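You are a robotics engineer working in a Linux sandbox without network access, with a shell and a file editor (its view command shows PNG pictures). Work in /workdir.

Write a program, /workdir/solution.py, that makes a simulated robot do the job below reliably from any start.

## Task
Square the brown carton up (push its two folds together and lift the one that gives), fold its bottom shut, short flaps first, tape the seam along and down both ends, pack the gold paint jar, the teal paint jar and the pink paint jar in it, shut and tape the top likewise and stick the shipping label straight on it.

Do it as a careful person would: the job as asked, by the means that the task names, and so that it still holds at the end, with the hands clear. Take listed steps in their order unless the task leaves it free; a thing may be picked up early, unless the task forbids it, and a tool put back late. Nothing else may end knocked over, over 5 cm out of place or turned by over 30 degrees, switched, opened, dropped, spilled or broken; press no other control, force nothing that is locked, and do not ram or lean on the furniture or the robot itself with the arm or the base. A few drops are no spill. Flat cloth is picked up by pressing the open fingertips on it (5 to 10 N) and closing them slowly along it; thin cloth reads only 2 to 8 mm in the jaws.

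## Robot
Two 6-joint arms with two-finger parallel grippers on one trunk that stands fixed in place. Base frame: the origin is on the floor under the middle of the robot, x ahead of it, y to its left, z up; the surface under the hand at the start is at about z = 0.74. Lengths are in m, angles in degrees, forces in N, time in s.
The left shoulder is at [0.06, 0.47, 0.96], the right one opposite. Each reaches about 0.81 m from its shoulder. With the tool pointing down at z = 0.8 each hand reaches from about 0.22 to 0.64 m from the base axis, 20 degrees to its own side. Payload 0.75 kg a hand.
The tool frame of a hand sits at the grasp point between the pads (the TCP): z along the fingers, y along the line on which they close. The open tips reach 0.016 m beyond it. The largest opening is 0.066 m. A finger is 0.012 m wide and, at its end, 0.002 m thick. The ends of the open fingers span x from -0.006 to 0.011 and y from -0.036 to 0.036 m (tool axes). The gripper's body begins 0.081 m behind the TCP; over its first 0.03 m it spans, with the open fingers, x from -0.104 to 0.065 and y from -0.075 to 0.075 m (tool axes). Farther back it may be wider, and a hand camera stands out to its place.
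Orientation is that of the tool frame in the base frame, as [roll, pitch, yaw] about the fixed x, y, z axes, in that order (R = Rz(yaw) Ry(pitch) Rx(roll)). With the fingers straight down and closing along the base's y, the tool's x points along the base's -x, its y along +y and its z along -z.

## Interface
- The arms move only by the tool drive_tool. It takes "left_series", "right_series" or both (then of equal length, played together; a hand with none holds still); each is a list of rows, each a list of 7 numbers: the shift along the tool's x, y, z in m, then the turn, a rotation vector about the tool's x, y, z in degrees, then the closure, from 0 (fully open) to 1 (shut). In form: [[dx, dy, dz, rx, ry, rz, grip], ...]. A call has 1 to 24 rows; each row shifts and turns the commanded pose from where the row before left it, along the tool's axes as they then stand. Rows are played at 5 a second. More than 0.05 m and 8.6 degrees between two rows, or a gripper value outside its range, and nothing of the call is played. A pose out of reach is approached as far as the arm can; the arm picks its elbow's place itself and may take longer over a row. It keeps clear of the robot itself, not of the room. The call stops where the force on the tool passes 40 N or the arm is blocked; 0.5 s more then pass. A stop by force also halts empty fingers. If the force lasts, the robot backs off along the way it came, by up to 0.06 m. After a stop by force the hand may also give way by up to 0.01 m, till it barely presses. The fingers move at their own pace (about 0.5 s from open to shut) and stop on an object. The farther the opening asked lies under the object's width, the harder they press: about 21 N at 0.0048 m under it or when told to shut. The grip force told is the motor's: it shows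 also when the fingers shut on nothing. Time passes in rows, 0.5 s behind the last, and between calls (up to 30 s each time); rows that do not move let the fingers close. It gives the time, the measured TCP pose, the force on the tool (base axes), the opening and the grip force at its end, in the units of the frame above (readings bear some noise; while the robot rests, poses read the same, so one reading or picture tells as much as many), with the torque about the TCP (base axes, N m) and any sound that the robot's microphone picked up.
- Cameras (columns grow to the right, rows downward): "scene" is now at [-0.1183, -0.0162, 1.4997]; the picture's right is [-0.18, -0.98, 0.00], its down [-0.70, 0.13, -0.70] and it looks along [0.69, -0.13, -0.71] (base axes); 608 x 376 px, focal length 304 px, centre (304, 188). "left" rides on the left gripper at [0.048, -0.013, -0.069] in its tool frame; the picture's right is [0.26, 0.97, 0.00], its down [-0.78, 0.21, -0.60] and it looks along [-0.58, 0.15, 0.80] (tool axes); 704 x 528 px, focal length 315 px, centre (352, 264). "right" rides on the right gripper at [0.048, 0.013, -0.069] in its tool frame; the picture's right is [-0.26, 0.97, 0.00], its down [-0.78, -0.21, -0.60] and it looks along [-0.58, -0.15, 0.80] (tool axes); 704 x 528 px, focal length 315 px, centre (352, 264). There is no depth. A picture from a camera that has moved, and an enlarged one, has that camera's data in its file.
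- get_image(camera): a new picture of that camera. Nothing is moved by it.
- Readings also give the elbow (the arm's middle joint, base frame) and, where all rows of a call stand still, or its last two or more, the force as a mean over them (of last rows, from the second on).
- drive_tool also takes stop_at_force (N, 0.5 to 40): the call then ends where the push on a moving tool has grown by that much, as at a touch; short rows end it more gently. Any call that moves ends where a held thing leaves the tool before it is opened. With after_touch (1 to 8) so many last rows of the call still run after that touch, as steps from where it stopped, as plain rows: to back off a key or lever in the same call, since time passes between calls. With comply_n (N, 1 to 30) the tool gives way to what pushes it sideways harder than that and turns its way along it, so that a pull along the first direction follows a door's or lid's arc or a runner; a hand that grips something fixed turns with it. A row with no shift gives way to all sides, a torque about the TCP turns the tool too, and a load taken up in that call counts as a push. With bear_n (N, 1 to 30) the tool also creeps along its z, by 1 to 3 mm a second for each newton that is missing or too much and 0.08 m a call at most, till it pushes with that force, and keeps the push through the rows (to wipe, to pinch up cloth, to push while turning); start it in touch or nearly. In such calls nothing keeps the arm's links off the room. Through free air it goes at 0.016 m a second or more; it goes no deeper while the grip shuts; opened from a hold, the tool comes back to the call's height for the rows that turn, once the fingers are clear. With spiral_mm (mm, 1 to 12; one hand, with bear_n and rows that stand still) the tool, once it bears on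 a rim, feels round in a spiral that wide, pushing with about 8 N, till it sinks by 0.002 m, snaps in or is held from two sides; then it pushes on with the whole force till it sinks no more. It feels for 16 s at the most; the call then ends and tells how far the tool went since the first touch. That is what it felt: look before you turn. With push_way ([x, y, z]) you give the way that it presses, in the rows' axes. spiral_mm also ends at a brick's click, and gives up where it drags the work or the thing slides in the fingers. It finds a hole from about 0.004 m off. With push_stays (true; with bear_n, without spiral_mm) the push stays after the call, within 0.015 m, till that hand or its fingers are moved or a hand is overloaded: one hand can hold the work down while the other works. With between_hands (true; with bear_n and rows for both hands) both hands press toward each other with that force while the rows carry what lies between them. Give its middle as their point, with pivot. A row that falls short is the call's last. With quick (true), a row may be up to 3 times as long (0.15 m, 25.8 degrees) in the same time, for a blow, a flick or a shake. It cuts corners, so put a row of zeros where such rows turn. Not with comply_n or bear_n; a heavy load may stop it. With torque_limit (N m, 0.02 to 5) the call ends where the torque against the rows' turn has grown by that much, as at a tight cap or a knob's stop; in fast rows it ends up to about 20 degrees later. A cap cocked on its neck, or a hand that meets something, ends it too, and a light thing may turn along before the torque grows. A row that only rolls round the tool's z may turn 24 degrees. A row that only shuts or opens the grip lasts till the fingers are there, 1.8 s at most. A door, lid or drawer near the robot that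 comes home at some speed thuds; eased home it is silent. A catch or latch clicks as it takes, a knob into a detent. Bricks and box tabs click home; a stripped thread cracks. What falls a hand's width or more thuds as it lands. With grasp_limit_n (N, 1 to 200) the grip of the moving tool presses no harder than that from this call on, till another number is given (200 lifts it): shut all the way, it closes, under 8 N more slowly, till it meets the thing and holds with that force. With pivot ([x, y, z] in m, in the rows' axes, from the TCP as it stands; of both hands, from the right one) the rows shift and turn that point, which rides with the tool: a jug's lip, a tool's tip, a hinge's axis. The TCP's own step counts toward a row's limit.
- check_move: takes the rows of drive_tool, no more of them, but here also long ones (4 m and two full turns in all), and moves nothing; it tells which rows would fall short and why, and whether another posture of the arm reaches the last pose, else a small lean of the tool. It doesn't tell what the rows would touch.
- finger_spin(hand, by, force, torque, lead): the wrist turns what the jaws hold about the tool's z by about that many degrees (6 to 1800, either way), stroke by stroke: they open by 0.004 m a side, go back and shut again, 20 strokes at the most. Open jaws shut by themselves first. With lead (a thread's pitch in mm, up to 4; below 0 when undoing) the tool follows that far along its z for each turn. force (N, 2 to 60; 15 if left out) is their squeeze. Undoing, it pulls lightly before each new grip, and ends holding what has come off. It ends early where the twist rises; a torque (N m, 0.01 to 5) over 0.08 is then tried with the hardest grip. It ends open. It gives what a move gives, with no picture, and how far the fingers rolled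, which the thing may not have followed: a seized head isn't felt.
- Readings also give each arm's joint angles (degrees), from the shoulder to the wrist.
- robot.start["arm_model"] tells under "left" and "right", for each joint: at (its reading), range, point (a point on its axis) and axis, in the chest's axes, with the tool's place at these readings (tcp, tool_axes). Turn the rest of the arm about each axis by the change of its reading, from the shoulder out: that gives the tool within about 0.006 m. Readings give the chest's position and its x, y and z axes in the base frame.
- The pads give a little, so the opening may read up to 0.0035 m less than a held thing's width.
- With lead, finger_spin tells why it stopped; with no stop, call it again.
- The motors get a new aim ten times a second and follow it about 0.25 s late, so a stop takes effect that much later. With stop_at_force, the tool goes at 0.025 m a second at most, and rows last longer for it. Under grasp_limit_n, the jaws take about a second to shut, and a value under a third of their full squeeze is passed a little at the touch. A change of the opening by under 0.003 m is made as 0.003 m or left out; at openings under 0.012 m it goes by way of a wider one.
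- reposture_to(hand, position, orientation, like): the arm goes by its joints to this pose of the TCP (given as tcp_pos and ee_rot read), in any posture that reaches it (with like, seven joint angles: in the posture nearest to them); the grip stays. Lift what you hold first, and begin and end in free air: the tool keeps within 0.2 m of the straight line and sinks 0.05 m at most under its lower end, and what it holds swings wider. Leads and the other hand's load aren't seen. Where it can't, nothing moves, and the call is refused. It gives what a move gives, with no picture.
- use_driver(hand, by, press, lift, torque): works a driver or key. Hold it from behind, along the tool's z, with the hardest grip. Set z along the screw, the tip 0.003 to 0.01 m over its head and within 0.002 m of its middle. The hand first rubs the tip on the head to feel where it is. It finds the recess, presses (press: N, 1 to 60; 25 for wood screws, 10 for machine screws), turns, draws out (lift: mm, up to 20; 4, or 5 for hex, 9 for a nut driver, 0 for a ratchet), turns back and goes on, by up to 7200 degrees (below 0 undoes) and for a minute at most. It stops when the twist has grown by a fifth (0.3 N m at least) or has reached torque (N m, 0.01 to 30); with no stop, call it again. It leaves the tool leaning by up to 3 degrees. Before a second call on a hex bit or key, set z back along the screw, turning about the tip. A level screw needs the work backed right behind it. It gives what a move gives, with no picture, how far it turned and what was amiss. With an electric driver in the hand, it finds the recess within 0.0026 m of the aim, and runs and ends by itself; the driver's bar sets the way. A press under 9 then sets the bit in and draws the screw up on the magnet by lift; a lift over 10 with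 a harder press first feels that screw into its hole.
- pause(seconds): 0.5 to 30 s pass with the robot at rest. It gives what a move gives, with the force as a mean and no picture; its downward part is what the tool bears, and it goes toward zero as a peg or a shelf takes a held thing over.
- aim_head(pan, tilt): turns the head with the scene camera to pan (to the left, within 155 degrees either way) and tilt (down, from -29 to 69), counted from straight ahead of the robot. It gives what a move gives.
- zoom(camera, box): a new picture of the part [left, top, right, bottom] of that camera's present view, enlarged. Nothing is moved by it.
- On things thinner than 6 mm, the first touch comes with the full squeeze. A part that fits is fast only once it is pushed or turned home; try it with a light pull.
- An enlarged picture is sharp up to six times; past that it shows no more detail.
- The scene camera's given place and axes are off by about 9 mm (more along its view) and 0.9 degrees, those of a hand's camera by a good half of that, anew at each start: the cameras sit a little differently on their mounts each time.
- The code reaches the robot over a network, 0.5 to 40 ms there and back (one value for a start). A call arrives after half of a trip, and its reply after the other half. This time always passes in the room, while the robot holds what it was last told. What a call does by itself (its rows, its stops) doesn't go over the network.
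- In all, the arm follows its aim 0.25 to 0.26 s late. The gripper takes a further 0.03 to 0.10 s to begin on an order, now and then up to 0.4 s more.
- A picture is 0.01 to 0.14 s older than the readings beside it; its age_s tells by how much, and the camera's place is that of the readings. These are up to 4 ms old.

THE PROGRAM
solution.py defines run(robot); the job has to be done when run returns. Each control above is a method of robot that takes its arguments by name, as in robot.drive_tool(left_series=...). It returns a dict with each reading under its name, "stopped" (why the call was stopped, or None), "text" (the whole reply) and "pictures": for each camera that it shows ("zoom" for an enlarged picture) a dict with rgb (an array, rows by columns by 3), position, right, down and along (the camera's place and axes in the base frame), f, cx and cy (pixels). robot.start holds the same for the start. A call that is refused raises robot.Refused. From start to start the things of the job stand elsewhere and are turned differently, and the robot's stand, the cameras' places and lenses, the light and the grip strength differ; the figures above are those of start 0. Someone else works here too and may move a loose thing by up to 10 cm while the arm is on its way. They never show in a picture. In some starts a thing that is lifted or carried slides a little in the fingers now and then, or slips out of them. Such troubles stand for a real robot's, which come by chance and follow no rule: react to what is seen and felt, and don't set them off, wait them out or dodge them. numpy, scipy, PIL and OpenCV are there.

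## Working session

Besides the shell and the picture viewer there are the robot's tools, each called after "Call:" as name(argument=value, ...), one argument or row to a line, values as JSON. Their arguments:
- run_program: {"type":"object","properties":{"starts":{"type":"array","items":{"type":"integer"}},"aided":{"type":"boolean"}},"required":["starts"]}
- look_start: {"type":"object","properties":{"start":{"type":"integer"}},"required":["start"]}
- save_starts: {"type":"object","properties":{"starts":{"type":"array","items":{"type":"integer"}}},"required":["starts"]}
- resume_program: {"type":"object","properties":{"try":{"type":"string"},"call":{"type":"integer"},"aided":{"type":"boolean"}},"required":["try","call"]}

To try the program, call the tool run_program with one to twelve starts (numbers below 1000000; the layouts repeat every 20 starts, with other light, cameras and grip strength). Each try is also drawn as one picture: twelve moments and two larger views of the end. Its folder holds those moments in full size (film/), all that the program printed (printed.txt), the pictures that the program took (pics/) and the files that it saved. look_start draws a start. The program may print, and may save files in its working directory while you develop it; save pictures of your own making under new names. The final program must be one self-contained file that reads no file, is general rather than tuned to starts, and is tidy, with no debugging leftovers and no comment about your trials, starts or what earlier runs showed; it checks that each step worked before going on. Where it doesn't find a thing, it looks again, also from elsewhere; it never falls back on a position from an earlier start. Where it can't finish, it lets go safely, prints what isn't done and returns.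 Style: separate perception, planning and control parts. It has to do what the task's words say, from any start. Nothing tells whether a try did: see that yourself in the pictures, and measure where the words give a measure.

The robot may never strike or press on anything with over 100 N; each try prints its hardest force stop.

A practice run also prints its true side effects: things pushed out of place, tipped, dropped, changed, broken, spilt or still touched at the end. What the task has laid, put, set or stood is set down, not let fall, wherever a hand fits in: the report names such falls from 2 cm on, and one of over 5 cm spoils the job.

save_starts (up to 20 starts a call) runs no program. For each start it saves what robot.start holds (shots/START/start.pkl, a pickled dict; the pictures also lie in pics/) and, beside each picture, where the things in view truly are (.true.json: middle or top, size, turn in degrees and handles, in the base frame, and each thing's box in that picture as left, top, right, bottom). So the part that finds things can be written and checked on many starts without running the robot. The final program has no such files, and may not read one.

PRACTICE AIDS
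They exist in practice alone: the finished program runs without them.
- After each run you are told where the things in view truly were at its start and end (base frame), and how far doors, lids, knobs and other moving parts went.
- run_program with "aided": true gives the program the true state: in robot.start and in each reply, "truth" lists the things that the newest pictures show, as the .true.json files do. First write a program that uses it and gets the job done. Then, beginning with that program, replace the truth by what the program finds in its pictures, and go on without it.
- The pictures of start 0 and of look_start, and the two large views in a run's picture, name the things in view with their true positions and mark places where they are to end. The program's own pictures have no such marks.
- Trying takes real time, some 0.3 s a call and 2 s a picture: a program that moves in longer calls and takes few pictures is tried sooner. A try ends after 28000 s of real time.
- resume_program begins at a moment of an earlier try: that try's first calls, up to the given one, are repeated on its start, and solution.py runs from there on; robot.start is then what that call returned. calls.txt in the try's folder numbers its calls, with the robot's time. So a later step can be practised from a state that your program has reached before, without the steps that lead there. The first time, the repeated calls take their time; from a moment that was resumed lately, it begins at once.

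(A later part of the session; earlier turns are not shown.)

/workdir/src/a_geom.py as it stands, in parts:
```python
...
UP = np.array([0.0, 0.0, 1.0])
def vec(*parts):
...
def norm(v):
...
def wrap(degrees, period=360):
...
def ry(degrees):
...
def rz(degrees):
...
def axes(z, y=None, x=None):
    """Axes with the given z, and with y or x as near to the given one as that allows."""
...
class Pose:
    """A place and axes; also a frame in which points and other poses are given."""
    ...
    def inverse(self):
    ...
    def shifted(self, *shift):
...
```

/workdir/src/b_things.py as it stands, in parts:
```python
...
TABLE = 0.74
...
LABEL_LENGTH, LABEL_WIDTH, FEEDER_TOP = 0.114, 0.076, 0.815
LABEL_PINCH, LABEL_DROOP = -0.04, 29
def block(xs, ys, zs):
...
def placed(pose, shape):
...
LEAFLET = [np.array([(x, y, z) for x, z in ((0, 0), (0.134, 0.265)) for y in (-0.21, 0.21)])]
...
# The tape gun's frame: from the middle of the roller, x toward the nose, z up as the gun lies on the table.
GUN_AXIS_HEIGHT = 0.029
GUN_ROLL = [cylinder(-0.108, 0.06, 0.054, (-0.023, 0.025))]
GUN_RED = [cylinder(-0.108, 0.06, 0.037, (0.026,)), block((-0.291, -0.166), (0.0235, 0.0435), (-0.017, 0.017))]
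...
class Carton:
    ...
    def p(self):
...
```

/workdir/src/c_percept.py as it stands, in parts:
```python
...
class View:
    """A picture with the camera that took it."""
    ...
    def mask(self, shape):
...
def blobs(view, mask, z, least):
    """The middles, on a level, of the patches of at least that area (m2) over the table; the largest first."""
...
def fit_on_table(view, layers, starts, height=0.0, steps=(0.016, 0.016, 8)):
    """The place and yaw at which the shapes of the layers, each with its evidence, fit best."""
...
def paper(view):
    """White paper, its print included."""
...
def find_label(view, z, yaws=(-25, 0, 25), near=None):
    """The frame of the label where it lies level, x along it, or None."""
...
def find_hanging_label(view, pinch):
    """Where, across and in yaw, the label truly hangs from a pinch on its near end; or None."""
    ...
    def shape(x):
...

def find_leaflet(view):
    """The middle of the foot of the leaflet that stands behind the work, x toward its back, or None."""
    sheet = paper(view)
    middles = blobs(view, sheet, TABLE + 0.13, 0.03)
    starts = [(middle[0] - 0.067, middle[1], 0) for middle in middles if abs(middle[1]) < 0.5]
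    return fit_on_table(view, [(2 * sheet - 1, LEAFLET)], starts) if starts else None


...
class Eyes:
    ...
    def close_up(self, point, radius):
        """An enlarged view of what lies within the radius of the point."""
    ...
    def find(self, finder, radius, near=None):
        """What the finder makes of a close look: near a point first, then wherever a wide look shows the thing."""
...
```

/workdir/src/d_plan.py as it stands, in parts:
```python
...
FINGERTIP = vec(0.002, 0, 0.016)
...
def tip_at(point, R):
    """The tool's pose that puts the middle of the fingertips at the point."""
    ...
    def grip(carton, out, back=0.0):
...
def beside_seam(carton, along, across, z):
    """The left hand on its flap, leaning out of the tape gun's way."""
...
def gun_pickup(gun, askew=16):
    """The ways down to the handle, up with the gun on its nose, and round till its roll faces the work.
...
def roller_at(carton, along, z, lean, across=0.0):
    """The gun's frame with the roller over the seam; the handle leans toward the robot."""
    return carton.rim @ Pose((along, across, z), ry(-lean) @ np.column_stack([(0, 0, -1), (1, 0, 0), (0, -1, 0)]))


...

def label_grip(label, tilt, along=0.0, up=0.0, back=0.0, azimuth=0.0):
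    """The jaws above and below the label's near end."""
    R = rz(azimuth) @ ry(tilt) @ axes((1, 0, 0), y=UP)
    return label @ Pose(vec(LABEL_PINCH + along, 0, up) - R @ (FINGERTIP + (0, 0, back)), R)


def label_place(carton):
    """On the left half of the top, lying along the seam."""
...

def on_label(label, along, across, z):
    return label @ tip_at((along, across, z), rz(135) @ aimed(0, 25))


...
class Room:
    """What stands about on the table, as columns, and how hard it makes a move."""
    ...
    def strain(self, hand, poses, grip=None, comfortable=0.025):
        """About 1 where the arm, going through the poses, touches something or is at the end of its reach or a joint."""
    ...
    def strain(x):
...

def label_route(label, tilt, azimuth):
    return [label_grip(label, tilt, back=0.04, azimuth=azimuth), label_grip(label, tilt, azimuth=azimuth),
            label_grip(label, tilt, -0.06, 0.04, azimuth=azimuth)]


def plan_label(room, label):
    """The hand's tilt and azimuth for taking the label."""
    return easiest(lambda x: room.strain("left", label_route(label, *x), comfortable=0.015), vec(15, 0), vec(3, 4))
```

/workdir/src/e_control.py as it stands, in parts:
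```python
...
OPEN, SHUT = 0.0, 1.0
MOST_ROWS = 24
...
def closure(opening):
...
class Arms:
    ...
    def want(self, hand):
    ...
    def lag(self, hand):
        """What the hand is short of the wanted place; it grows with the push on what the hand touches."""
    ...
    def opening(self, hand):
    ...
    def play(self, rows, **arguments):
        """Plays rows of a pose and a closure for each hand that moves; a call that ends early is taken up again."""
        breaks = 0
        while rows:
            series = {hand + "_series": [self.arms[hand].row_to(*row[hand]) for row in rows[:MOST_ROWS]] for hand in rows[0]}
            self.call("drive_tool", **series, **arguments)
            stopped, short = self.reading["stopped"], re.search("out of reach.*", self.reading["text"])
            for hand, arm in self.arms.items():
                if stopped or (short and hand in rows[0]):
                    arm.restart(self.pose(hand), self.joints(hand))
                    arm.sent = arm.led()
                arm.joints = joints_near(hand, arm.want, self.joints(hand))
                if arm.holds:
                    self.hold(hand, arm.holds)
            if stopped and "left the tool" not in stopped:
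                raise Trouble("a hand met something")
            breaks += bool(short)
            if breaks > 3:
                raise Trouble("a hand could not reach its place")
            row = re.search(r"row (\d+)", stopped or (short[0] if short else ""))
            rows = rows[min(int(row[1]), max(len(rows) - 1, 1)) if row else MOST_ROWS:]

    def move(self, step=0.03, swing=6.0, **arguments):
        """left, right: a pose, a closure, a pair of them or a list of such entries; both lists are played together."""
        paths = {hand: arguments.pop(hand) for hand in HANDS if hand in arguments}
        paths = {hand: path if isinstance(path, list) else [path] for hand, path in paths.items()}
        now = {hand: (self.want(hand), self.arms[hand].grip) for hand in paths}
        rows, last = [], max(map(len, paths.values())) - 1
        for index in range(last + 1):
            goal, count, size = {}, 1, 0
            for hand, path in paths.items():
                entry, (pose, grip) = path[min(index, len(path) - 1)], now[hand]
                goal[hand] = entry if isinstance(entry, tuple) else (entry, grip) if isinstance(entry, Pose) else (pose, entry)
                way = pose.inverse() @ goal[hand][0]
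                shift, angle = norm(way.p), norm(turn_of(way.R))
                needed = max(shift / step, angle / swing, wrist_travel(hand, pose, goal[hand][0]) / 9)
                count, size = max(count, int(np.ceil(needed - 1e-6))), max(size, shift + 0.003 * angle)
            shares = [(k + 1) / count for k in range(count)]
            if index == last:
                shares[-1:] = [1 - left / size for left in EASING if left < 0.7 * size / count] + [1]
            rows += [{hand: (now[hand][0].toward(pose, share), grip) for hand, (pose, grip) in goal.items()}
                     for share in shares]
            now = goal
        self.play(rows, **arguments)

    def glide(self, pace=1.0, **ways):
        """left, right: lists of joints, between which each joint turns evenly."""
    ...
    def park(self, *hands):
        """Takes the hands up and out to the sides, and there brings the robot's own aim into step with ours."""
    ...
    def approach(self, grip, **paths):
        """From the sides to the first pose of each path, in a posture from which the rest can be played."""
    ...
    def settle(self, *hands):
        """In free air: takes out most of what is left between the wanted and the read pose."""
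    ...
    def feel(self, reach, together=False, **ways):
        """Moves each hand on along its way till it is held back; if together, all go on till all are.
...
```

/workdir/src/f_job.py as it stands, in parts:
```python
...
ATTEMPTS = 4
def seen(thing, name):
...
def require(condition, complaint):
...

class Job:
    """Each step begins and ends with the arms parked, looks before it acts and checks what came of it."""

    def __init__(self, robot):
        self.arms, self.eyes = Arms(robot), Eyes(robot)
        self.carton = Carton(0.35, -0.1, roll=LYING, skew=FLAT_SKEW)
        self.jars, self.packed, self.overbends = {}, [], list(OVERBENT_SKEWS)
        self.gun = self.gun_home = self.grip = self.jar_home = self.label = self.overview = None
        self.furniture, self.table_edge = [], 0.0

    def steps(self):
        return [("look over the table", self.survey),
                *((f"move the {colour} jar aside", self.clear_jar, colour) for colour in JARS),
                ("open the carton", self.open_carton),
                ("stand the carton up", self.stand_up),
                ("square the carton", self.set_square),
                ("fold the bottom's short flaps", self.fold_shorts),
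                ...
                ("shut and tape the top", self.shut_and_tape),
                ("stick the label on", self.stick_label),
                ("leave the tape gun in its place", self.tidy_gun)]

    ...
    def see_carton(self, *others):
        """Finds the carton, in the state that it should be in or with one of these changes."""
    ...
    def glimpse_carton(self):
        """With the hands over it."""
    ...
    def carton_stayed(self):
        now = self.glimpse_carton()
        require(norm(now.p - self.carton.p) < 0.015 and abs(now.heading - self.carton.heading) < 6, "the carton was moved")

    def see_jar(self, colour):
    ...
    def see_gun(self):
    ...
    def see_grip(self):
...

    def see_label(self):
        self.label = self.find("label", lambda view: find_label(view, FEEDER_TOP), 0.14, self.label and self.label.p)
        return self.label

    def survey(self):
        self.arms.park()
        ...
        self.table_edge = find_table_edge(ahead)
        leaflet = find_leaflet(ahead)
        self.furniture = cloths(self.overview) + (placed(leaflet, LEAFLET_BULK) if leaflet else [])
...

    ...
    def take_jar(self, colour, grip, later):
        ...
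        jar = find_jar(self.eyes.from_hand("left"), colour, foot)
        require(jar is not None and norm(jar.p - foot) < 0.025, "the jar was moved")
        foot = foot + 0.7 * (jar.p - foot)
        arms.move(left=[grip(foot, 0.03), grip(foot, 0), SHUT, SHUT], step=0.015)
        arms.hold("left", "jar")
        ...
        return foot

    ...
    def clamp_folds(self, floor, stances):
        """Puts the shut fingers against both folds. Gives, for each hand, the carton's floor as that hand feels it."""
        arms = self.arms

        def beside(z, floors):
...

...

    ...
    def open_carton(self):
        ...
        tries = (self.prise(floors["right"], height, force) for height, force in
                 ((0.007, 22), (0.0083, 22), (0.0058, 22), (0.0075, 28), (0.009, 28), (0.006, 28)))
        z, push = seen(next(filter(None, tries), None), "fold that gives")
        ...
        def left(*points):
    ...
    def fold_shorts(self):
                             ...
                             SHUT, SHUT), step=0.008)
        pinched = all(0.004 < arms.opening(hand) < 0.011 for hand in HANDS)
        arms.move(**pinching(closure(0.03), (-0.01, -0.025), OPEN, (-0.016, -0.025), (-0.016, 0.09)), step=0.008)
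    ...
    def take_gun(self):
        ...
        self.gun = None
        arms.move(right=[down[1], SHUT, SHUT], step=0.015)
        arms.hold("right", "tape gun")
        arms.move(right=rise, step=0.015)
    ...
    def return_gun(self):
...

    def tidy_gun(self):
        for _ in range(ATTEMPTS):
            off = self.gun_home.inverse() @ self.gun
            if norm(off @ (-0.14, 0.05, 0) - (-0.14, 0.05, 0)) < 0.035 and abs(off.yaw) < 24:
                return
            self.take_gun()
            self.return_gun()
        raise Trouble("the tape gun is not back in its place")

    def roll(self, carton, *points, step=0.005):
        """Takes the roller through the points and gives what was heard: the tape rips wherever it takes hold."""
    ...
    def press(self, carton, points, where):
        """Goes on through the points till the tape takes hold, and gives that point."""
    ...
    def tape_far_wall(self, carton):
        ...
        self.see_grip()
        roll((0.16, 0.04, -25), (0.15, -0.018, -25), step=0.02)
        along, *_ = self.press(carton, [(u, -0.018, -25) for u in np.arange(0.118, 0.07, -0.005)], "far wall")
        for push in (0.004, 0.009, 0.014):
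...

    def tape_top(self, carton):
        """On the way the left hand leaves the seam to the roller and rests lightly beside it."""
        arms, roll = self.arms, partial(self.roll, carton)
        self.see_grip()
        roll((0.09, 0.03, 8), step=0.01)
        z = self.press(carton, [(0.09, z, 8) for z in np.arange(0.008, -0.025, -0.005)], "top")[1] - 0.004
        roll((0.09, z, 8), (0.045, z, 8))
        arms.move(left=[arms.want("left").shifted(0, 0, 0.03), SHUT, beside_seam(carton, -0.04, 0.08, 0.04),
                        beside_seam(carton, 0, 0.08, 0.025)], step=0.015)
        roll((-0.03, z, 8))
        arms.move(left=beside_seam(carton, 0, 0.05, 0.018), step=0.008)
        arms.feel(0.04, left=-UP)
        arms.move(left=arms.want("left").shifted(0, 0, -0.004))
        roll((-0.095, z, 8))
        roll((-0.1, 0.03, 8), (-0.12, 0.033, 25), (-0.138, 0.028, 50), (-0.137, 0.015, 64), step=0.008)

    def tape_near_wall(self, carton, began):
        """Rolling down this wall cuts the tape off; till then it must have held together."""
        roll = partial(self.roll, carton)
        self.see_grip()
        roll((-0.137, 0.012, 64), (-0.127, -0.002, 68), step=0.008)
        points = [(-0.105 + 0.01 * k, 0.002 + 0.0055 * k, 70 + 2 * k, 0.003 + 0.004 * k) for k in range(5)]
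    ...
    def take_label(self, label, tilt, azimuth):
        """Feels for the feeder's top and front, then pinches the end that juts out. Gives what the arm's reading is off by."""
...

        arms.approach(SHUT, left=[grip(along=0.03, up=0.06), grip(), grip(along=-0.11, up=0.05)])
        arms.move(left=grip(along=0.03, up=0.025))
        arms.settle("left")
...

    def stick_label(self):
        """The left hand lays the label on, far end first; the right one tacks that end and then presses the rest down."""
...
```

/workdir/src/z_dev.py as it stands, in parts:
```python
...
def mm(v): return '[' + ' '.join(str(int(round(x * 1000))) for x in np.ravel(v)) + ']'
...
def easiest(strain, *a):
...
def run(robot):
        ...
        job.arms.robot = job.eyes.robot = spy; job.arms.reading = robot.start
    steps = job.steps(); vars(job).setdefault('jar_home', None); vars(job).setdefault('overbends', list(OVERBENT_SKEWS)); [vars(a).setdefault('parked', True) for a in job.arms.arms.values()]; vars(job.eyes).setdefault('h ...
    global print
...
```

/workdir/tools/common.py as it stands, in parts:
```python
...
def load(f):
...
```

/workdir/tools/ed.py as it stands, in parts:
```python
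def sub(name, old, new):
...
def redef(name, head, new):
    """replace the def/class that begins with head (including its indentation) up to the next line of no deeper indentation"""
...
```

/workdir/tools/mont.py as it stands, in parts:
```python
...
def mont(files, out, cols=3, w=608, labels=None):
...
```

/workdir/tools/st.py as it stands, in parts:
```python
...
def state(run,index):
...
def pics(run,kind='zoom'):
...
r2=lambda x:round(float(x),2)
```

View /workdir/v/m.png

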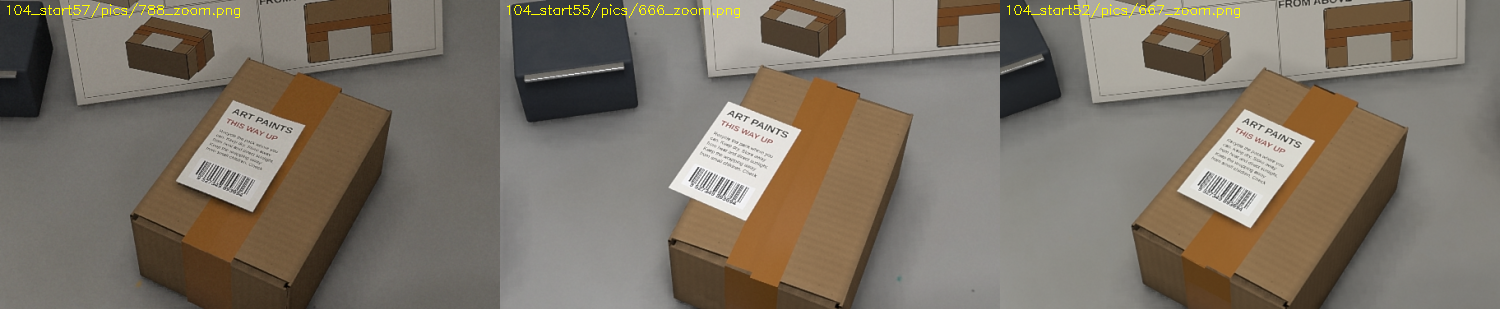

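```bash
cd /workdir && python3 - <<'E'
import pickle
for s in (57,52,44):
    h=pickle.load(open(f'runs/104_start{s}/truth.pkl','rb'))
    n=max(k for k,T in h.items() if 'shipping label' in T); print(s,h[n]['shipping label'])
E
for s in 52 44 43 54 56 59 60; do echo -n "$s: "; grep -E "stick_label:20(22|25|27|31)" runs/104_start$s/log.txt | awk '{k=$2; if(k!=p&&p!="")print l; p=k; l=$0} END{print l}' | sed -E 's/.*label\[([^]]*)\]rel yaw[-0-9]+ (tilt[0-9]+) z(\[[0-9 ]*\]).*/\2\3/' | tr '\n' ' '; echo; done; ls runs/104_start57/film
```

```text
57 {'name': 'shipping label', 'centre': [0.396, -0.091, 0.843], 'size': [0.076, 0.114, 0.0], 'yaw': -126.0, 'tilt': 6, 'foot_top_z': [0.839, 0.846]}
52 {'name': 'shipping label', 'centre': [0.369, -0.086, 0.841], 'size': [0.076, 0.114, 0.0], 'yaw': -130.0, 'tilt': 4, 'foot_top_z': [0.839, 0.843]}
44 {'name': 'shipping label', 'centre': [0.362, -0.092, 0.839], 'size': [0.076, 0.114, 0.0], 'yaw': -132.0, 'tilt': 1, 'foot_top_z': [0.839, 0.84]}
52: tilt7[839 858] tilt4[839 856] tilt4[839 843] tilt4[839 843] 
44: tilt8[839 859] tilt2[839 854] tilt1[839 841] tilt1[839 840] 
43: tilt7[839 859] tilt1[839 854] tilt1[839 841] tilt1[839 840] 
54: tilt11[839 861] tilt7[839 857] tilt4[839 843] tilt1[839 841] 
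56: tilt3[840 857] tilt0[839 853] tilt0[839 841] tilt0[839 841] 
59: tilt2[839 854] tilt1[839 853] tilt1[839 842] tilt1[839 840] 
60: tilt9[839 861] tilt11[838 860] tilt2[839 843] tilt1[839 840] 
00_0s.png
01_24s.png
02_83s.png
03_126s.png
04_202s.png
05_308s.png
06_480s.png
07_625s.png
08_773s.png
09_904s.png
10_1117s.png
11_1353s.png
```

```bash
cd /workdir && cat > /tmp/e.py <<'E'
exec(open('tools/ed.py').read())
# jar
sub('f_', '''norm(jar.p - foot) < 0.025, "the jar was moved")
        foot = foot + 0.7 * (jar.p - foot)''', '''norm(jar.p - foot) < 0.04, "the jar was moved")
        foot = foot + 0.8 * (jar.p - foot)''')
sub('f_', 'arms.move(left=[grip(foot, 0.03), grip(foot, 0), SHUT, SHUT], step=0.015)', 'arms.move(left=[grip(foot, 0.04), grip(foot, 0.03), grip(foot, 0), SHUT, SHUT], step=0.015)')
# leaflet
redef('c_', 'def find_leaflet', '''def find_leaflet(view, table_edge):
    """The middle of the foot of the leaflet that stands behind the work, x toward its back, or None."""
    table = view.mask([block((table_edge, table_edge + 0.5), (-0.6, 0.5), (TABLE,))])
    sheet = paper(view)
    starts = [(table_edge + 0.35, middle[1], 0) for middle in blobs(view, sheet * table, TABLE, 0.02)]
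    return fit_on_table(view, [((2 * sheet - 1) * table, LEAFLET)], starts) if starts else None
''')
sub('f_', 'find_leaflet(ahead)', 'find_leaflet(ahead, self.table_edge)')
# gun
sub('b_', 'GUN_AXIS_HEIGHT = 0.029\n', 'GUN_AXIS_HEIGHT, GUN_MIDDLE = 0.029, vec(-0.14, 0.05, 0)\n')
sub('f_', 'self.furniture, self.table_edge = [], 0.0', 'self.furniture, self.table_edge, self.gun_drift = [], 0.0, np.zeros(3)')
sub('f_', '''        arms = self.arms
        down, rise, spin = gun_pickup(self.gun_home, askew=10)''', '''        """Allows for how far from its place the gun ended before."""
        arms = self.arms
        down, rise, spin = gun_pickup(self.gun_home.shifted(-self.gun_drift), askew=10)''')
sub('f_', '''        self.gun = self.gun_home
        self.see_gun()
''', '''        self.gun = self.gun_home
        self.gun_drift = np.clip(self.gun_drift + self.see_gun() @ GUN_MIDDLE - self.gun_home @ GUN_MIDDLE, -0.03, 0.03)
''')
redef('f_', '    def tidy_gun', '''    def tidy_gun(self):
        def in_place():
            off = self.gun_home.inverse() @ self.gun
            return norm(off @ GUN_MIDDLE - GUN_MIDDLE) < 0.038 and abs(off.yaw) < 26

        if not in_place():
            self.take_gun()
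            self.return_gun()
        require(in_place(), "the tape gun is not back in its place")
''')
sub('f_', '''                ("stick the label on", self.stick_label),
                ("leave the tape gun in its place", self.tidy_gun)]''', '''                ("stick the label on", self.stick_label),
                ("leave the tape gun in its place", self.tidy_gun)]''')
sub('f_', '''        arms.move(right=[down[1], SHUT, SHUT], step=0.015)
''', '''        arms.move(right=down[1], step=0.015)
        pressed = max(0.0, -arms.lag("right")[2] - 0.003)
        arms.move(right=[down[1].shifted(0, 0, pressed), SHUT, SHUT])
''')
# tape
sub('d_', 'carton.rim @ Pose((along, across, z), ry(-lean)', 'carton.rim @ Pose((along, across + 0.004, z), ry(-lean)')
sub('f_', '''        roll((0.16, 0.04, -25), (0.15, -0.018, -25), step=0.02)
''', '''        roll((0.16, 0.04, -25), (0.155, -0.012, -25), step=0.02)
        self.see_grip()
        roll((0.15, -0.018, -25))
''')
redef('f_', '    def tape_top', '''    def tape_top(self, carton):
        """On the way the left hand leaves the seam to the roller and rests lightly beside it."""
        arms, roll = self.arms, partial(self.roll, carton)

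        def roll_to(along, z):
            return self.press(carton, [(along, z - deeper, 8) for deeper in (0, 0.005, 0.01)], "top")[1]

        self.see_grip()
        roll((0.09, 0.03, 8), step=0.01)
        along, z, _ = self.press(carton, [(0.09 - 0.003 * k, 0.008 - 0.005 * k, 8) for k in range(7)], "top")
        roll((along, z - 0.005, 8))
        z = roll_to(0.04, z - 0.005)
        arms.move(left=[arms.want("left").shifted(0, 0, 0.03), SHUT, beside_seam(carton, -0.04, 0.08, 0.045),
                        beside_seam(carton, 0, 0.08, 0.04)], step=0.015)
        z = roll_to(-0.03, roll_to(0.005, z))
        arms.move(left=[beside_seam(carton, 0, 0.05, up) for up in (0.038, 0.025)], step=0.008)
        arms.feel(0.05, left=-UP)
        arms.move(left=arms.want("left").shifted(0, 0, -0.004))
        roll((-0.095, roll_to(-0.065, z), 8))
        roll((-0.1, 0.03, 8), (-0.12, 0.033, 25), (-0.138, 0.028, 50), (-0.137, 0.015, 64), step=0.008)
''')
# control
sub('e_', '''            breaks += bool(short)
''', '''            breaks += bool(short) and not re.search(r"short by 0\\.0(0|1\\b)", short[0])
''')
sub('e_', '''        self.play(rows, **arguments)

    def glide''', '''        if "bear_n" in arguments:  # the push lasts for one call only
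            rows = [rows[round(k)] for k in np.linspace(0, len(rows) - 1, min(len(rows), MOST_ROWS))]
        self.play(rows, **arguments)

    def glide''')
sub('f_', '((0.007, 22), (0.0083, 22), (0.0058, 22), (0.0075, 28), (0.009, 28), (0.006, 28)))', '((0.007, 22), (0.0083, 22), (0.0057, 22), (0.0043, 22), (0.0075, 28), (0.0095, 28), (0.005, 28)))')
sub('f_', 'all(0.004 < arms.opening(hand) < 0.011', 'all(0.0025 < arms.opening(hand) < 0.011')
# label
redef('d_', 'def label_grip', '''def label_grip(label, tilt, along=0.0, up=0.0, azimuth=0.0):
    """The jaws above and below the label's near end, the hand's long camera stalk to the left."""
    R = rz(azimuth) @ ry(tilt) @ axes((1, 0, 0), y=-UP)
    return label @ tip_at((LABEL_PINCH + along, 0, up), R)
''')
sub('d_', '''def on_label(label,''', '''# Held so far aside, the hanging label shows against the carton's top when seen from the head.
SHOWING_SHIFT = vec(-0.045, 0, 0)


def on_label(label,''')
redef('d_', 'def label_route', '''def label_route(label, place, tilt, azimuth):
    taking = ((0.03, 0.06), (0.03, 0.012), (-0.045, 0), (0.02, 0), (-0.06, 0.03), (-0.11, 0.05), (-0.11, 0.11))
    return ([label_grip(label, tilt, *point, azimuth) for point in taking]
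            + [label_grip(place.shifted(SHOWING_SHIFT), 14, 0.017, 0.07, azimuth), label_grip(place, 20, 0, 0, azimuth)])
''')
redef('d_', 'def plan_label', '''def plan_label(room, label, place):
    """The hand's tilt and azimuth for taking the label."""
    return easiest(lambda x: room.strain("left", label_route(label, place, *x)[:-1], comfortable=0.02), vec(15, 0), vec(3, 4))
''')
sub('f_', '''        arms.approach(SHUT, left=[grip(along=0.03, up=0.06), grip(), grip(along=-0.11, up=0.05)])
''', '''        arms.approach(SHUT, left=label_route(label, label_place(self.carton), tilt, azimuth))
''')
sub('f_', '''    def see_label(self):
        self.label = self.find("label", lambda view: find_label(view, FEEDER_TOP), 0.14, self.label and self.label.p)
''', '''    def see_label(self):
        near = self.label and self.label.p
        self.label = self.find("label on its feeder", lambda view: find_label(view, FEEDER_TOP, near=near), 0.14, near)
''')
redef('f_', '    def stick_label', '''    def aim_label(self, grips):
        """Holds the label over the carton. Gives its place there, and the place to aim at for it to get there."""
        arms = self.arms
        for _ in range(ATTEMPTS):
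            place = label_place(self.carton)
            shown = place.shifted(SHOWING_SHIFT)
            arms.move(left=grips(shown, (0.017, 0.07)), step=0.012, swing=4)
            arms.settle("left")
            now = self.glimpse_carton()
            if is_near(now, self.carton):
                break
            self.carton = now
        pinch = shown @ Pose((LABEL_PINCH + 0.017, 0, 0.07))
        hanging = seen(find_hanging_label(self.eyes.close_up(place.p, 0.14), pinch), "label in the hand")
        return place, (pinch @ hanging.inverse() @ shown).shifted(-SHOWING_SHIFT)

    def stick_label(self):
        """The left hand lays the label on, far end first; the right one tacks that end and then presses the rest down."""
        arms, label, carton = self.arms, self.see_label(), self.see_carton()
        room = Room(self.furniture + [carton.shape.reshape(-1, 3)], self.table_edge)
        tilt, azimuth = plan_label(room, label, label_place(carton))
        off = Pose(self.take_label(label, tilt, azimuth) @ label.R)

        def grips(place, *points):
            return [label_grip(place @ off, 20 - 80 * up, along, up, azimuth) for along, up in points]

        place, aim = self.aim_label(grips)
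        arms.move(left=grips(aim, (0.017, 0.07), (0.015, 0.05), (0.011, 0.04), (0.007, 0.028), (0.004, 0.015), (0.003, 0.01)), step=0.005)
        arms.feel(0.03, left=-UP)
        arms.move(left=arms.want("left").shifted(0, 0, 0.005))
        arms.approach(SHUT, right=[on_label(place, 0.04, 0, 0.05)])
        arms.move(right=on_label(place, 0.04, 0, 0.018))
        arms.feel(0.04, right=-UP)
        down = (place.inverse() @ arms.want("right") @ FINGERTIP)[2] - 0.001
        arms.move(left=[(arms.want("left").shifted(0, 0, 0.005), closure(0.012)), *grips(aim, (-0.012, 0.01), (-0.04, 0.014))], step=0.005)
        arms.move(left=grips(aim, (-0.08, 0.05)))
        arms.park("left")
        for spot in ((0, 0), (-0.04, 0.02), (-0.04, -0.018), (0.04, -0.018), (0.04, 0.02)):
            arms.move(right=[arms.want("right").shifted(0, 0, 0.02), *(on_label(place, *spot, z) for z in (down + 0.02, down))], step=0.008)
        arms.move(right=arms.want("right").shifted(0, 0, 0.04))
        arms.park("right")
        stuck = find_label(self.eyes.close_up(place.p, 0.14), place.p[2], (place.yaw,), place.p)
        require(stuck is not None and abs(wrap(stuck.yaw - place.yaw, 180)) < 10, "the label is not straight on the carton")
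''')
sub('f_', '''        now = self.glimpse_carton()
        require(norm(now.p - self.carton.p) < 0.015 and abs(now.heading - self.carton.heading) < 6, "the carton was moved")
''', '''        require(is_near(self.glimpse_carton(), self.carton), "the carton was moved")
''')
sub('f_', '''class Job:''', '''def is_near(carton, other):
    return norm(carton.p - other.p) < 0.015 and abs(carton.heading - other.heading) < 6


class Job:''')
sub('z_', "vars(job).setdefault('jar_home', None);", "vars(job).setdefault('jar_home', None); vars(job).setdefault('gun_drift', np.zeros(3));")
E
python3 /tmp/e.py && cat > /tmp/a.py <<'E'
exec(open('tools/st.py').read())
for d in sorted(glob.glob('runs/10[34]*/st_1.pkl')):
    r=d.split('/')[1]; job,T=state(r,1); p=pics(r,'scene')[5]; v=View(p,job.eyes.mount,job.eyes.grey); L=find_leaflet(v,job.table_edge); t=T.get('carton leaflet')
    print(r[4:],r2(job.table_edge),L and (mm(L.p[:2]),round(L.yaw)), L and t and ('err',mm((L@(.067,0,0)-t['centre'])[:2]),round(L.yaw-t['yaw']-90)))
E
python3 /tmp/a.py | grep -v '^>>'
```

```text
start30 0.3 None None
start31 0.29 ('[662 10]', 0) None
start32 0.22 ('[586 9]', -5) ('err', '[6 153]', -5)
start33 0.3 None None
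start35 0.25 ('[606 -283]', 3) None
start36 0.25 ('[613 -256]', 2) None
start37 0.25 ('[612 10]', -4) ('err', '[4 150]', -4)
start38 0.29 None None
start39 0.25 ('[591 -269]', 4) ('err', '[-10 -2]', 4)
start40 0.22 ('[555 -275]', -2) ('err', '[-15 -2]', 2)
start41 0.24 ('[627 -86]', -5) ('err', '[-3 158]', -5)
start42 0.22 ('[564 -257]', 2) ('err', '[-17 -4]', 2)
start43 0.21 ('[559 -90]', 0) None
start44 0.21 ('[546 -170]', 0) ('err', '[-19 -2]', 3)
start47 0.22 ('[556 -303]', 2) ('err', '[-9 -7]', 1)
start49 0.22 ('[582 -44]', -2) ('err', '[2 153]', -2)
start52 0.22 ('[573 -152]', 0) None
start54 0.21 ('[572 -207]', 3) None
start55 0.24 ('[628 -282]', 20) ('err', '[13 18]', 18)
start56 0.25 ('[634 -86]', -8) None
start57 0.25 ('[634 9]', -3) None
start59 0.24 ('[584 -267]', 3) ('err', '[-18 -1]', 3)
start60 0.22 ('[548 -272]', -4) ('err', '[-22 -1]', 0)
start62 0.22 ('[563 -252]', 2) None
```

```bash
cd /workdir && cat > /tmp/a.py <<'E'
exec(open('tools/st.py').read())
fs=[]
for r in ('103_start32','103_start30','104_start55','104_start56'):
    job,T=state(r,1); p=pics(r,'scene')[5]; v=View(p,job.eyes.mount,job.eyes.grey); e=job.table_edge
    table=v.mask([block((e,e+.5),(-.6,.5),(TABLE,))]); im=p['rgb'][...,::-1].copy(); im[...,2]=np.maximum(im[...,2],255*paper(v)); im[...,0]=np.maximum(im[...,0],200*table)
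    L=find_leaflet(v,e)
    if L: cv2.drawContours(im,cv2.findContours(v.mask(placed(L,LEAFLET)),cv2.RETR_LIST,cv2.CHAIN_APPROX_NONE)[0],-1,(0,255,0),1)
    cv2.imwrite(f'v/{r}.png',im[20:230,160:560]); fs.append(f'v/{r}.png')
os.system('python3 tools/mont.py v/m.png 2 640 '+' '.join(fs))
E
python3 /tmp/a.py | grep -v '^>>'
```

```text
(no output)
```

View /workdir/v/m.png

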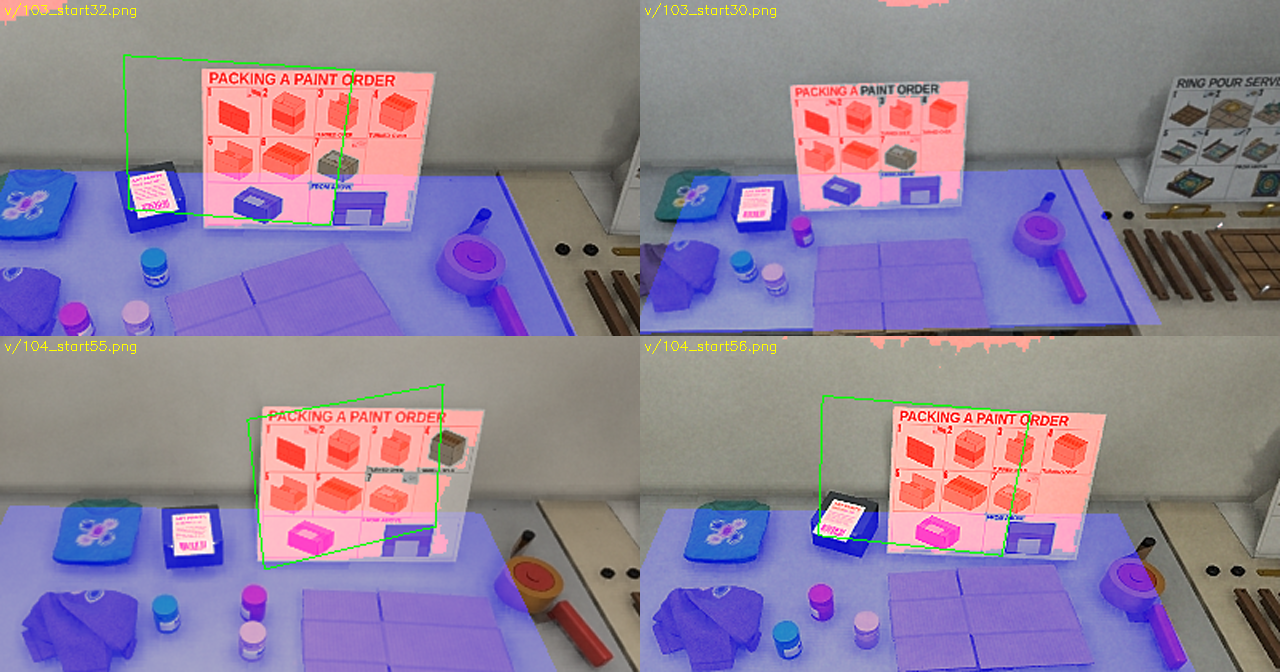

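```bash
cd /workdir && wc -l src/*.py && grep -n "def find_leaflet" -A48 src/c_percept.py && grep -n "LEAFLET" src/*.py && grep -n "def survey" -A60 src/f_job.py
```

```text
   184 src/a_geom.py
   149 src/b_things.py
   405 src/c_percept.py
   517 src/d_plan.py
   213 src/e_control.py
   636 src/f_job.py
   160 src/z_dev.py
  2264 total
344:def find_leaflet(view, table_edge):
345-    """The middle of the foot of the leaflet that stands behind the work, x toward its back, or None."""
346-    table = view.mask([block((table_edge, table_edge + 0.5), (-0.6, 0.5), (TABLE,))])
347-    sheet = paper(view)
348-    starts = [(table_edge + 0.35, middle[1], 0) for middle in blobs(view, sheet * table, TABLE, 0.02)]
349-    return fit_on_table(view, [((2 * sheet - 1) * table, LEAFLET)], starts) if starts else None
350-
351-
352-def find_table_edge(view):
353-    """How far ahead the table begins."""
354-    xs = np.arange(0.2, 0.36, 0.004)
355-    top = np.maximum(view.colour("grey"), view.colour("white"))
356-    bare = np.array([np.quantile(view.at(top, block((x,), np.linspace(-0.45, 0.45, 60), (TABLE,))), 0.8) for x in xs])
357-    return xs[np.flatnonzero(np.r_[True, bare[1:] < 0.7])[-1]]
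358-
359-
360-class Eyes:
361-    """Takes the pictures."""
362-
363-    HEAD, NECK = vec(-0.207, 0, 1.49), 0.083
364-    SECTORS = ((0, 52), (-30, 52), (30, 52))
365-
366-    def __init__(self, robot):
367-        self.robot, self.mount, self.grey, self.last = robot, Pose((0, 0, 0)), 128.0, None
368-        self.hand_greys = {hand: table_grey(View(robot.start["pictures"][hand])) for hand in HANDS}
369-
370-    def picture(self, camera):
371-        return self.robot.get_image(camera=camera)["pictures"][camera]
372-
373-    def wide(self, pan, tilt):
374-        self.robot.aim_head(pan=pan, tilt=tilt)
375-        self.last = View(self.picture("scene"), self.mount, self.grey)
376-        return self.last
377-
378-    def calibrate(self):
379-        self.mount = mount_from([self.wide(pan, 66).picture for pan in (-130, -70, 70, 130)])
380-        self.grey = table_grey(self.wide(*self.SECTORS[0]))
381-        return View(self.last.picture, self.mount, self.grey)
382-
383-    def close_up(self, point, radius):
384-        """An enlarged view of what lies within the radius of the point."""
385-        way = point - self.HEAD
386-        out = norm(way[:2]) - self.NECK
387-        self.robot.aim_head(pan=float(atan(way[1], way[0])), tilt=float(min(69, atan(-way[2], out))))
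388-        middle = self.last.size / 2
389-        half = middle * min(1, radius * self.last.focal / np.hypot(out, way[2]) / middle[1])
390-        box = [int(round(edge)) for edge in (*(middle - half), *(middle + half))]
391-        return View(self.robot.zoom(camera="scene", box=box)["pictures"]["zoom"], self.mount, self.grey)
392-
src/b_things.py:32:LEAFLET = [np.array([(x, y, z) for x, z in ((0, 0), (0.134, 0.265)) for y in (-0.21, 0.21)])]
src/b_things.py:33:LEAFLET_BULK = [block((0.134 * k / 10, 0.19), (-0.21, 0.21), (0, 0.265 * (k + 0.5) / 10)) for k in range(10)]
src/c_percept.py:349:    return fit_on_table(view, [((2 * sheet - 1) * table, LEAFLET)], starts) if starts else None
src/f_job.py:106:        self.furniture = cloths(self.overview) + (placed(leaflet, LEAFLET_BULK) if leaflet else [])
100:    def survey(self):
101-        self.arms.park()
102-        ahead = self.eyes.calibrate()
103-        self.overview = self.eyes.wide(30, 55)
104-        self.table_edge = find_table_edge(ahead)
105-        leaflet = find_leaflet(ahead, self.table_edge)
106-        self.furniture = cloths(self.overview) + (placed(leaflet, LEAFLET_BULK) if leaflet else [])
107-        for colour in JARS:
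108-            if (jar := find_jar(ahead, colour)) is not None:
109-                self.jars[colour] = jar
110-        self.label, self.gun = find_label(ahead, FEEDER_TOP), find_gun(ahead)
111-        self.see_label()
112-        self.gun_home = self.see_gun()
113-
114-    # ----- the jars -----------------------------------------------------------------------------------
115-
116-    def take_jar(self, colour, grip, later):
117-        """Takes the jar by its lid; grip gives the hand's pose for a jar's foot and a height above it."""
118-        arms, foot = self.arms, self.jars[colour].p
119-        arms.approach(OPEN, left=[grip(foot, 0.1), grip(foot, 0), *later])
120-        arms.move(left=grip(foot, 0.04))
121-        arms.settle("left")
122-        jar = find_jar(self.eyes.from_hand("left"), colour, foot)
123-        require(jar is not None and norm(jar.p - foot) < 0.04, "the jar was moved")
124-        foot = foot + 0.8 * (jar.p - foot)
125-        arms.move(left=[grip(foot, 0.04), grip(foot, 0.03), grip(foot, 0), SHUT, SHUT], step=0.015)
126-        arms.hold("left", "jar")
127-        self.jar_home = grip(foot, 0)
128-        return foot
129-
130-    def clear_jar(self, colour):
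131-        foot = self.see_jar(colour)
132-        if foot[1] > 0.3:
133-            return
134-        spot = seen(plan_parking(self.room(), lambda point: bare_table(self.overview, point), foot), "free place for a jar")
135-        tilt = tilt_for("left", foot, spot)
136-
137-        def grip(place, up):
138-            return jar_grip(place, bearing("left", place), tilt, up)
139-
140-        foot = self.take_jar(colour, grip, [grip(spot, 0)])
141-        self.arms.move(left=[grip(foot, 0.085), grip(spot, 0.085)])
142-        self.jars[colour] = Pose(spot)
143-        self.set_jar_down(grip(spot, 0))
144-        self.arms.park("left")
145-
146-    def set_jar_down(self, grip):
147-        self.arms.move(left=grip.shifted(0, 0, 0.02))
148-        self.arms.move(left=[grip.shifted(0, 0, -0.003), OPEN, OPEN, grip.shifted(0, 0, 0.05)], step=0.01)
149-
150-    def pack_jar(self, colour):
151-        carton, foot, berth = self.see_carton(), self.see_jar(colour), BERTHS[len(self.packed)]
152-        require(norm((foot - carton.p)[:2]) > 0.09, "the jar is in the carton, but not in its place")
153-        entry, end = berth[:2]
154-        azimuth = plan_jar_azimuth(self.room(), carton, berth, foot)
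155-
156-        def grip(place, up):
157-            return jar_grip(place, azimuth, berth[3], up)
158-
159-        way = [grip(foot, 0.19), in_berth(carton, berth, entry, 0.19)]
160-        self.take_jar(colour, grip, way)
```

```bash
cd /workdir && cat tools/st.py tools/ed.py tools/b.sh; ls runs | tail -30
```

```text
"""load a saved job state offline: job, T = state('087', 6)"""
import glob,pickle,sys,time,os
os.makedirs('/tmp/st',exist_ok=True); _cwd=os.getcwd(); os.chdir('/tmp/st')
for f in ('a_geom','b_things','c_percept','d_plan','e_control','f_job','z_dev'): exec(compile(open(f'/workdir/src/{f}.py').read(),f,'exec'))
os.chdir(_cwd)
def rundir(run): return f'/workdir/runs/{run}' if os.path.isdir(f'/workdir/runs/{run}') else sorted(glob.glob(f'/workdir/runs/{run}*'))[0]
def state(run,index):
    d=pickle.load(open(f'{rundir(run)}/st_{index}.pkl','rb')); job=object.__new__(Job); vars(job).update(decode(d['job'])); return job,d['T']
def pics(run,kind='zoom'):
    import json
    out=[]
    for f in sorted(glob.glob(f'{rundir(run)}/pics/*_{kind}.png')):
        j=json.load(open(f[:-4]+'.json')); j['rgb']=cv2.imread(f)[...,::-1].copy(); j['file']=f; out.append(j)
    return out
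r2=lambda x:round(float(x),2)
def sub(name, old, new):
    import glob
    path=glob.glob(f'/workdir/src/{name}*.py')[0]; s=open(path).read(); assert s.count(old)==1, (path, s.count(old), old); open(path,'w').write(s.replace(old,new))
def redef(name, head, new):
    """replace the def/class that begins with head (including its indentation) up to the next line of no deeper indentation"""
    import glob,re
    path=glob.glob(f'/workdir/src/{name}*.py')[0]; L=open(path).read().split('\n'); k=[i for i,l in enumerate(L) if l.startswith(head)]; assert len(k)==1,(head,k); k=k[0]
    ind=len(head)-len(head.lstrip()); e=k+1
    while e<len(L) and (not L[e].strip() or len(L[e])-len(L[e].lstrip())>ind): e+=1
    while not L[e-1].strip(): e-=1
    if new.strip(): L[k:e]=new.strip('\n').split('\n')
    else:
        while e<len(L) and not L[e].strip(): e+=1
        L[k:e]=[]
    open(path,'w').write('\n'.join(L))
#!/bin/bash
# b.sh STOP [RESUME run-dir index] : development build ; b.sh final : the clean program
cd /workdir
for f in a_geom b_things c_percept d_plan e_control f_job; do cat src/$f.py; [ $f != f_job ] && echo && echo; done > solution.py
if [ "$1" != final ]; then
  R=None; [ -n "$2" ] && D=runs/$2 && { [ -d $D ] || D=$(ls -d runs/$2* | head -1); } && R="'/workdir/$D/st_$3.pkl'" && grep "^=== $3 " $D/log.txt
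  echo "STOP, RESUME, BLIND_END = ${1:-99}, $R, ${BLIND:-True}; ATTEMPTS = ${ATT:-3}" >> solution.py; cat src/z_dev.py >> solution.py; [ -f dev/patch.py ] && cat dev/patch.py >> solution.py
fi
python3 -m py_compile solution.py
102_start24
102_start25
102_start26
102_start27
102_start28
102_start29
103_start30
103_start31
103_start32
103_start33
103_start35
103_start36
103_start37
103_start38
103_start39
103_start40
103_start41
103_start42
104_start43
104_start44
104_start47
104_start49
104_start52
104_start54
104_start55
104_start56
104_start57
104_start59
104_start60
104_start62
```

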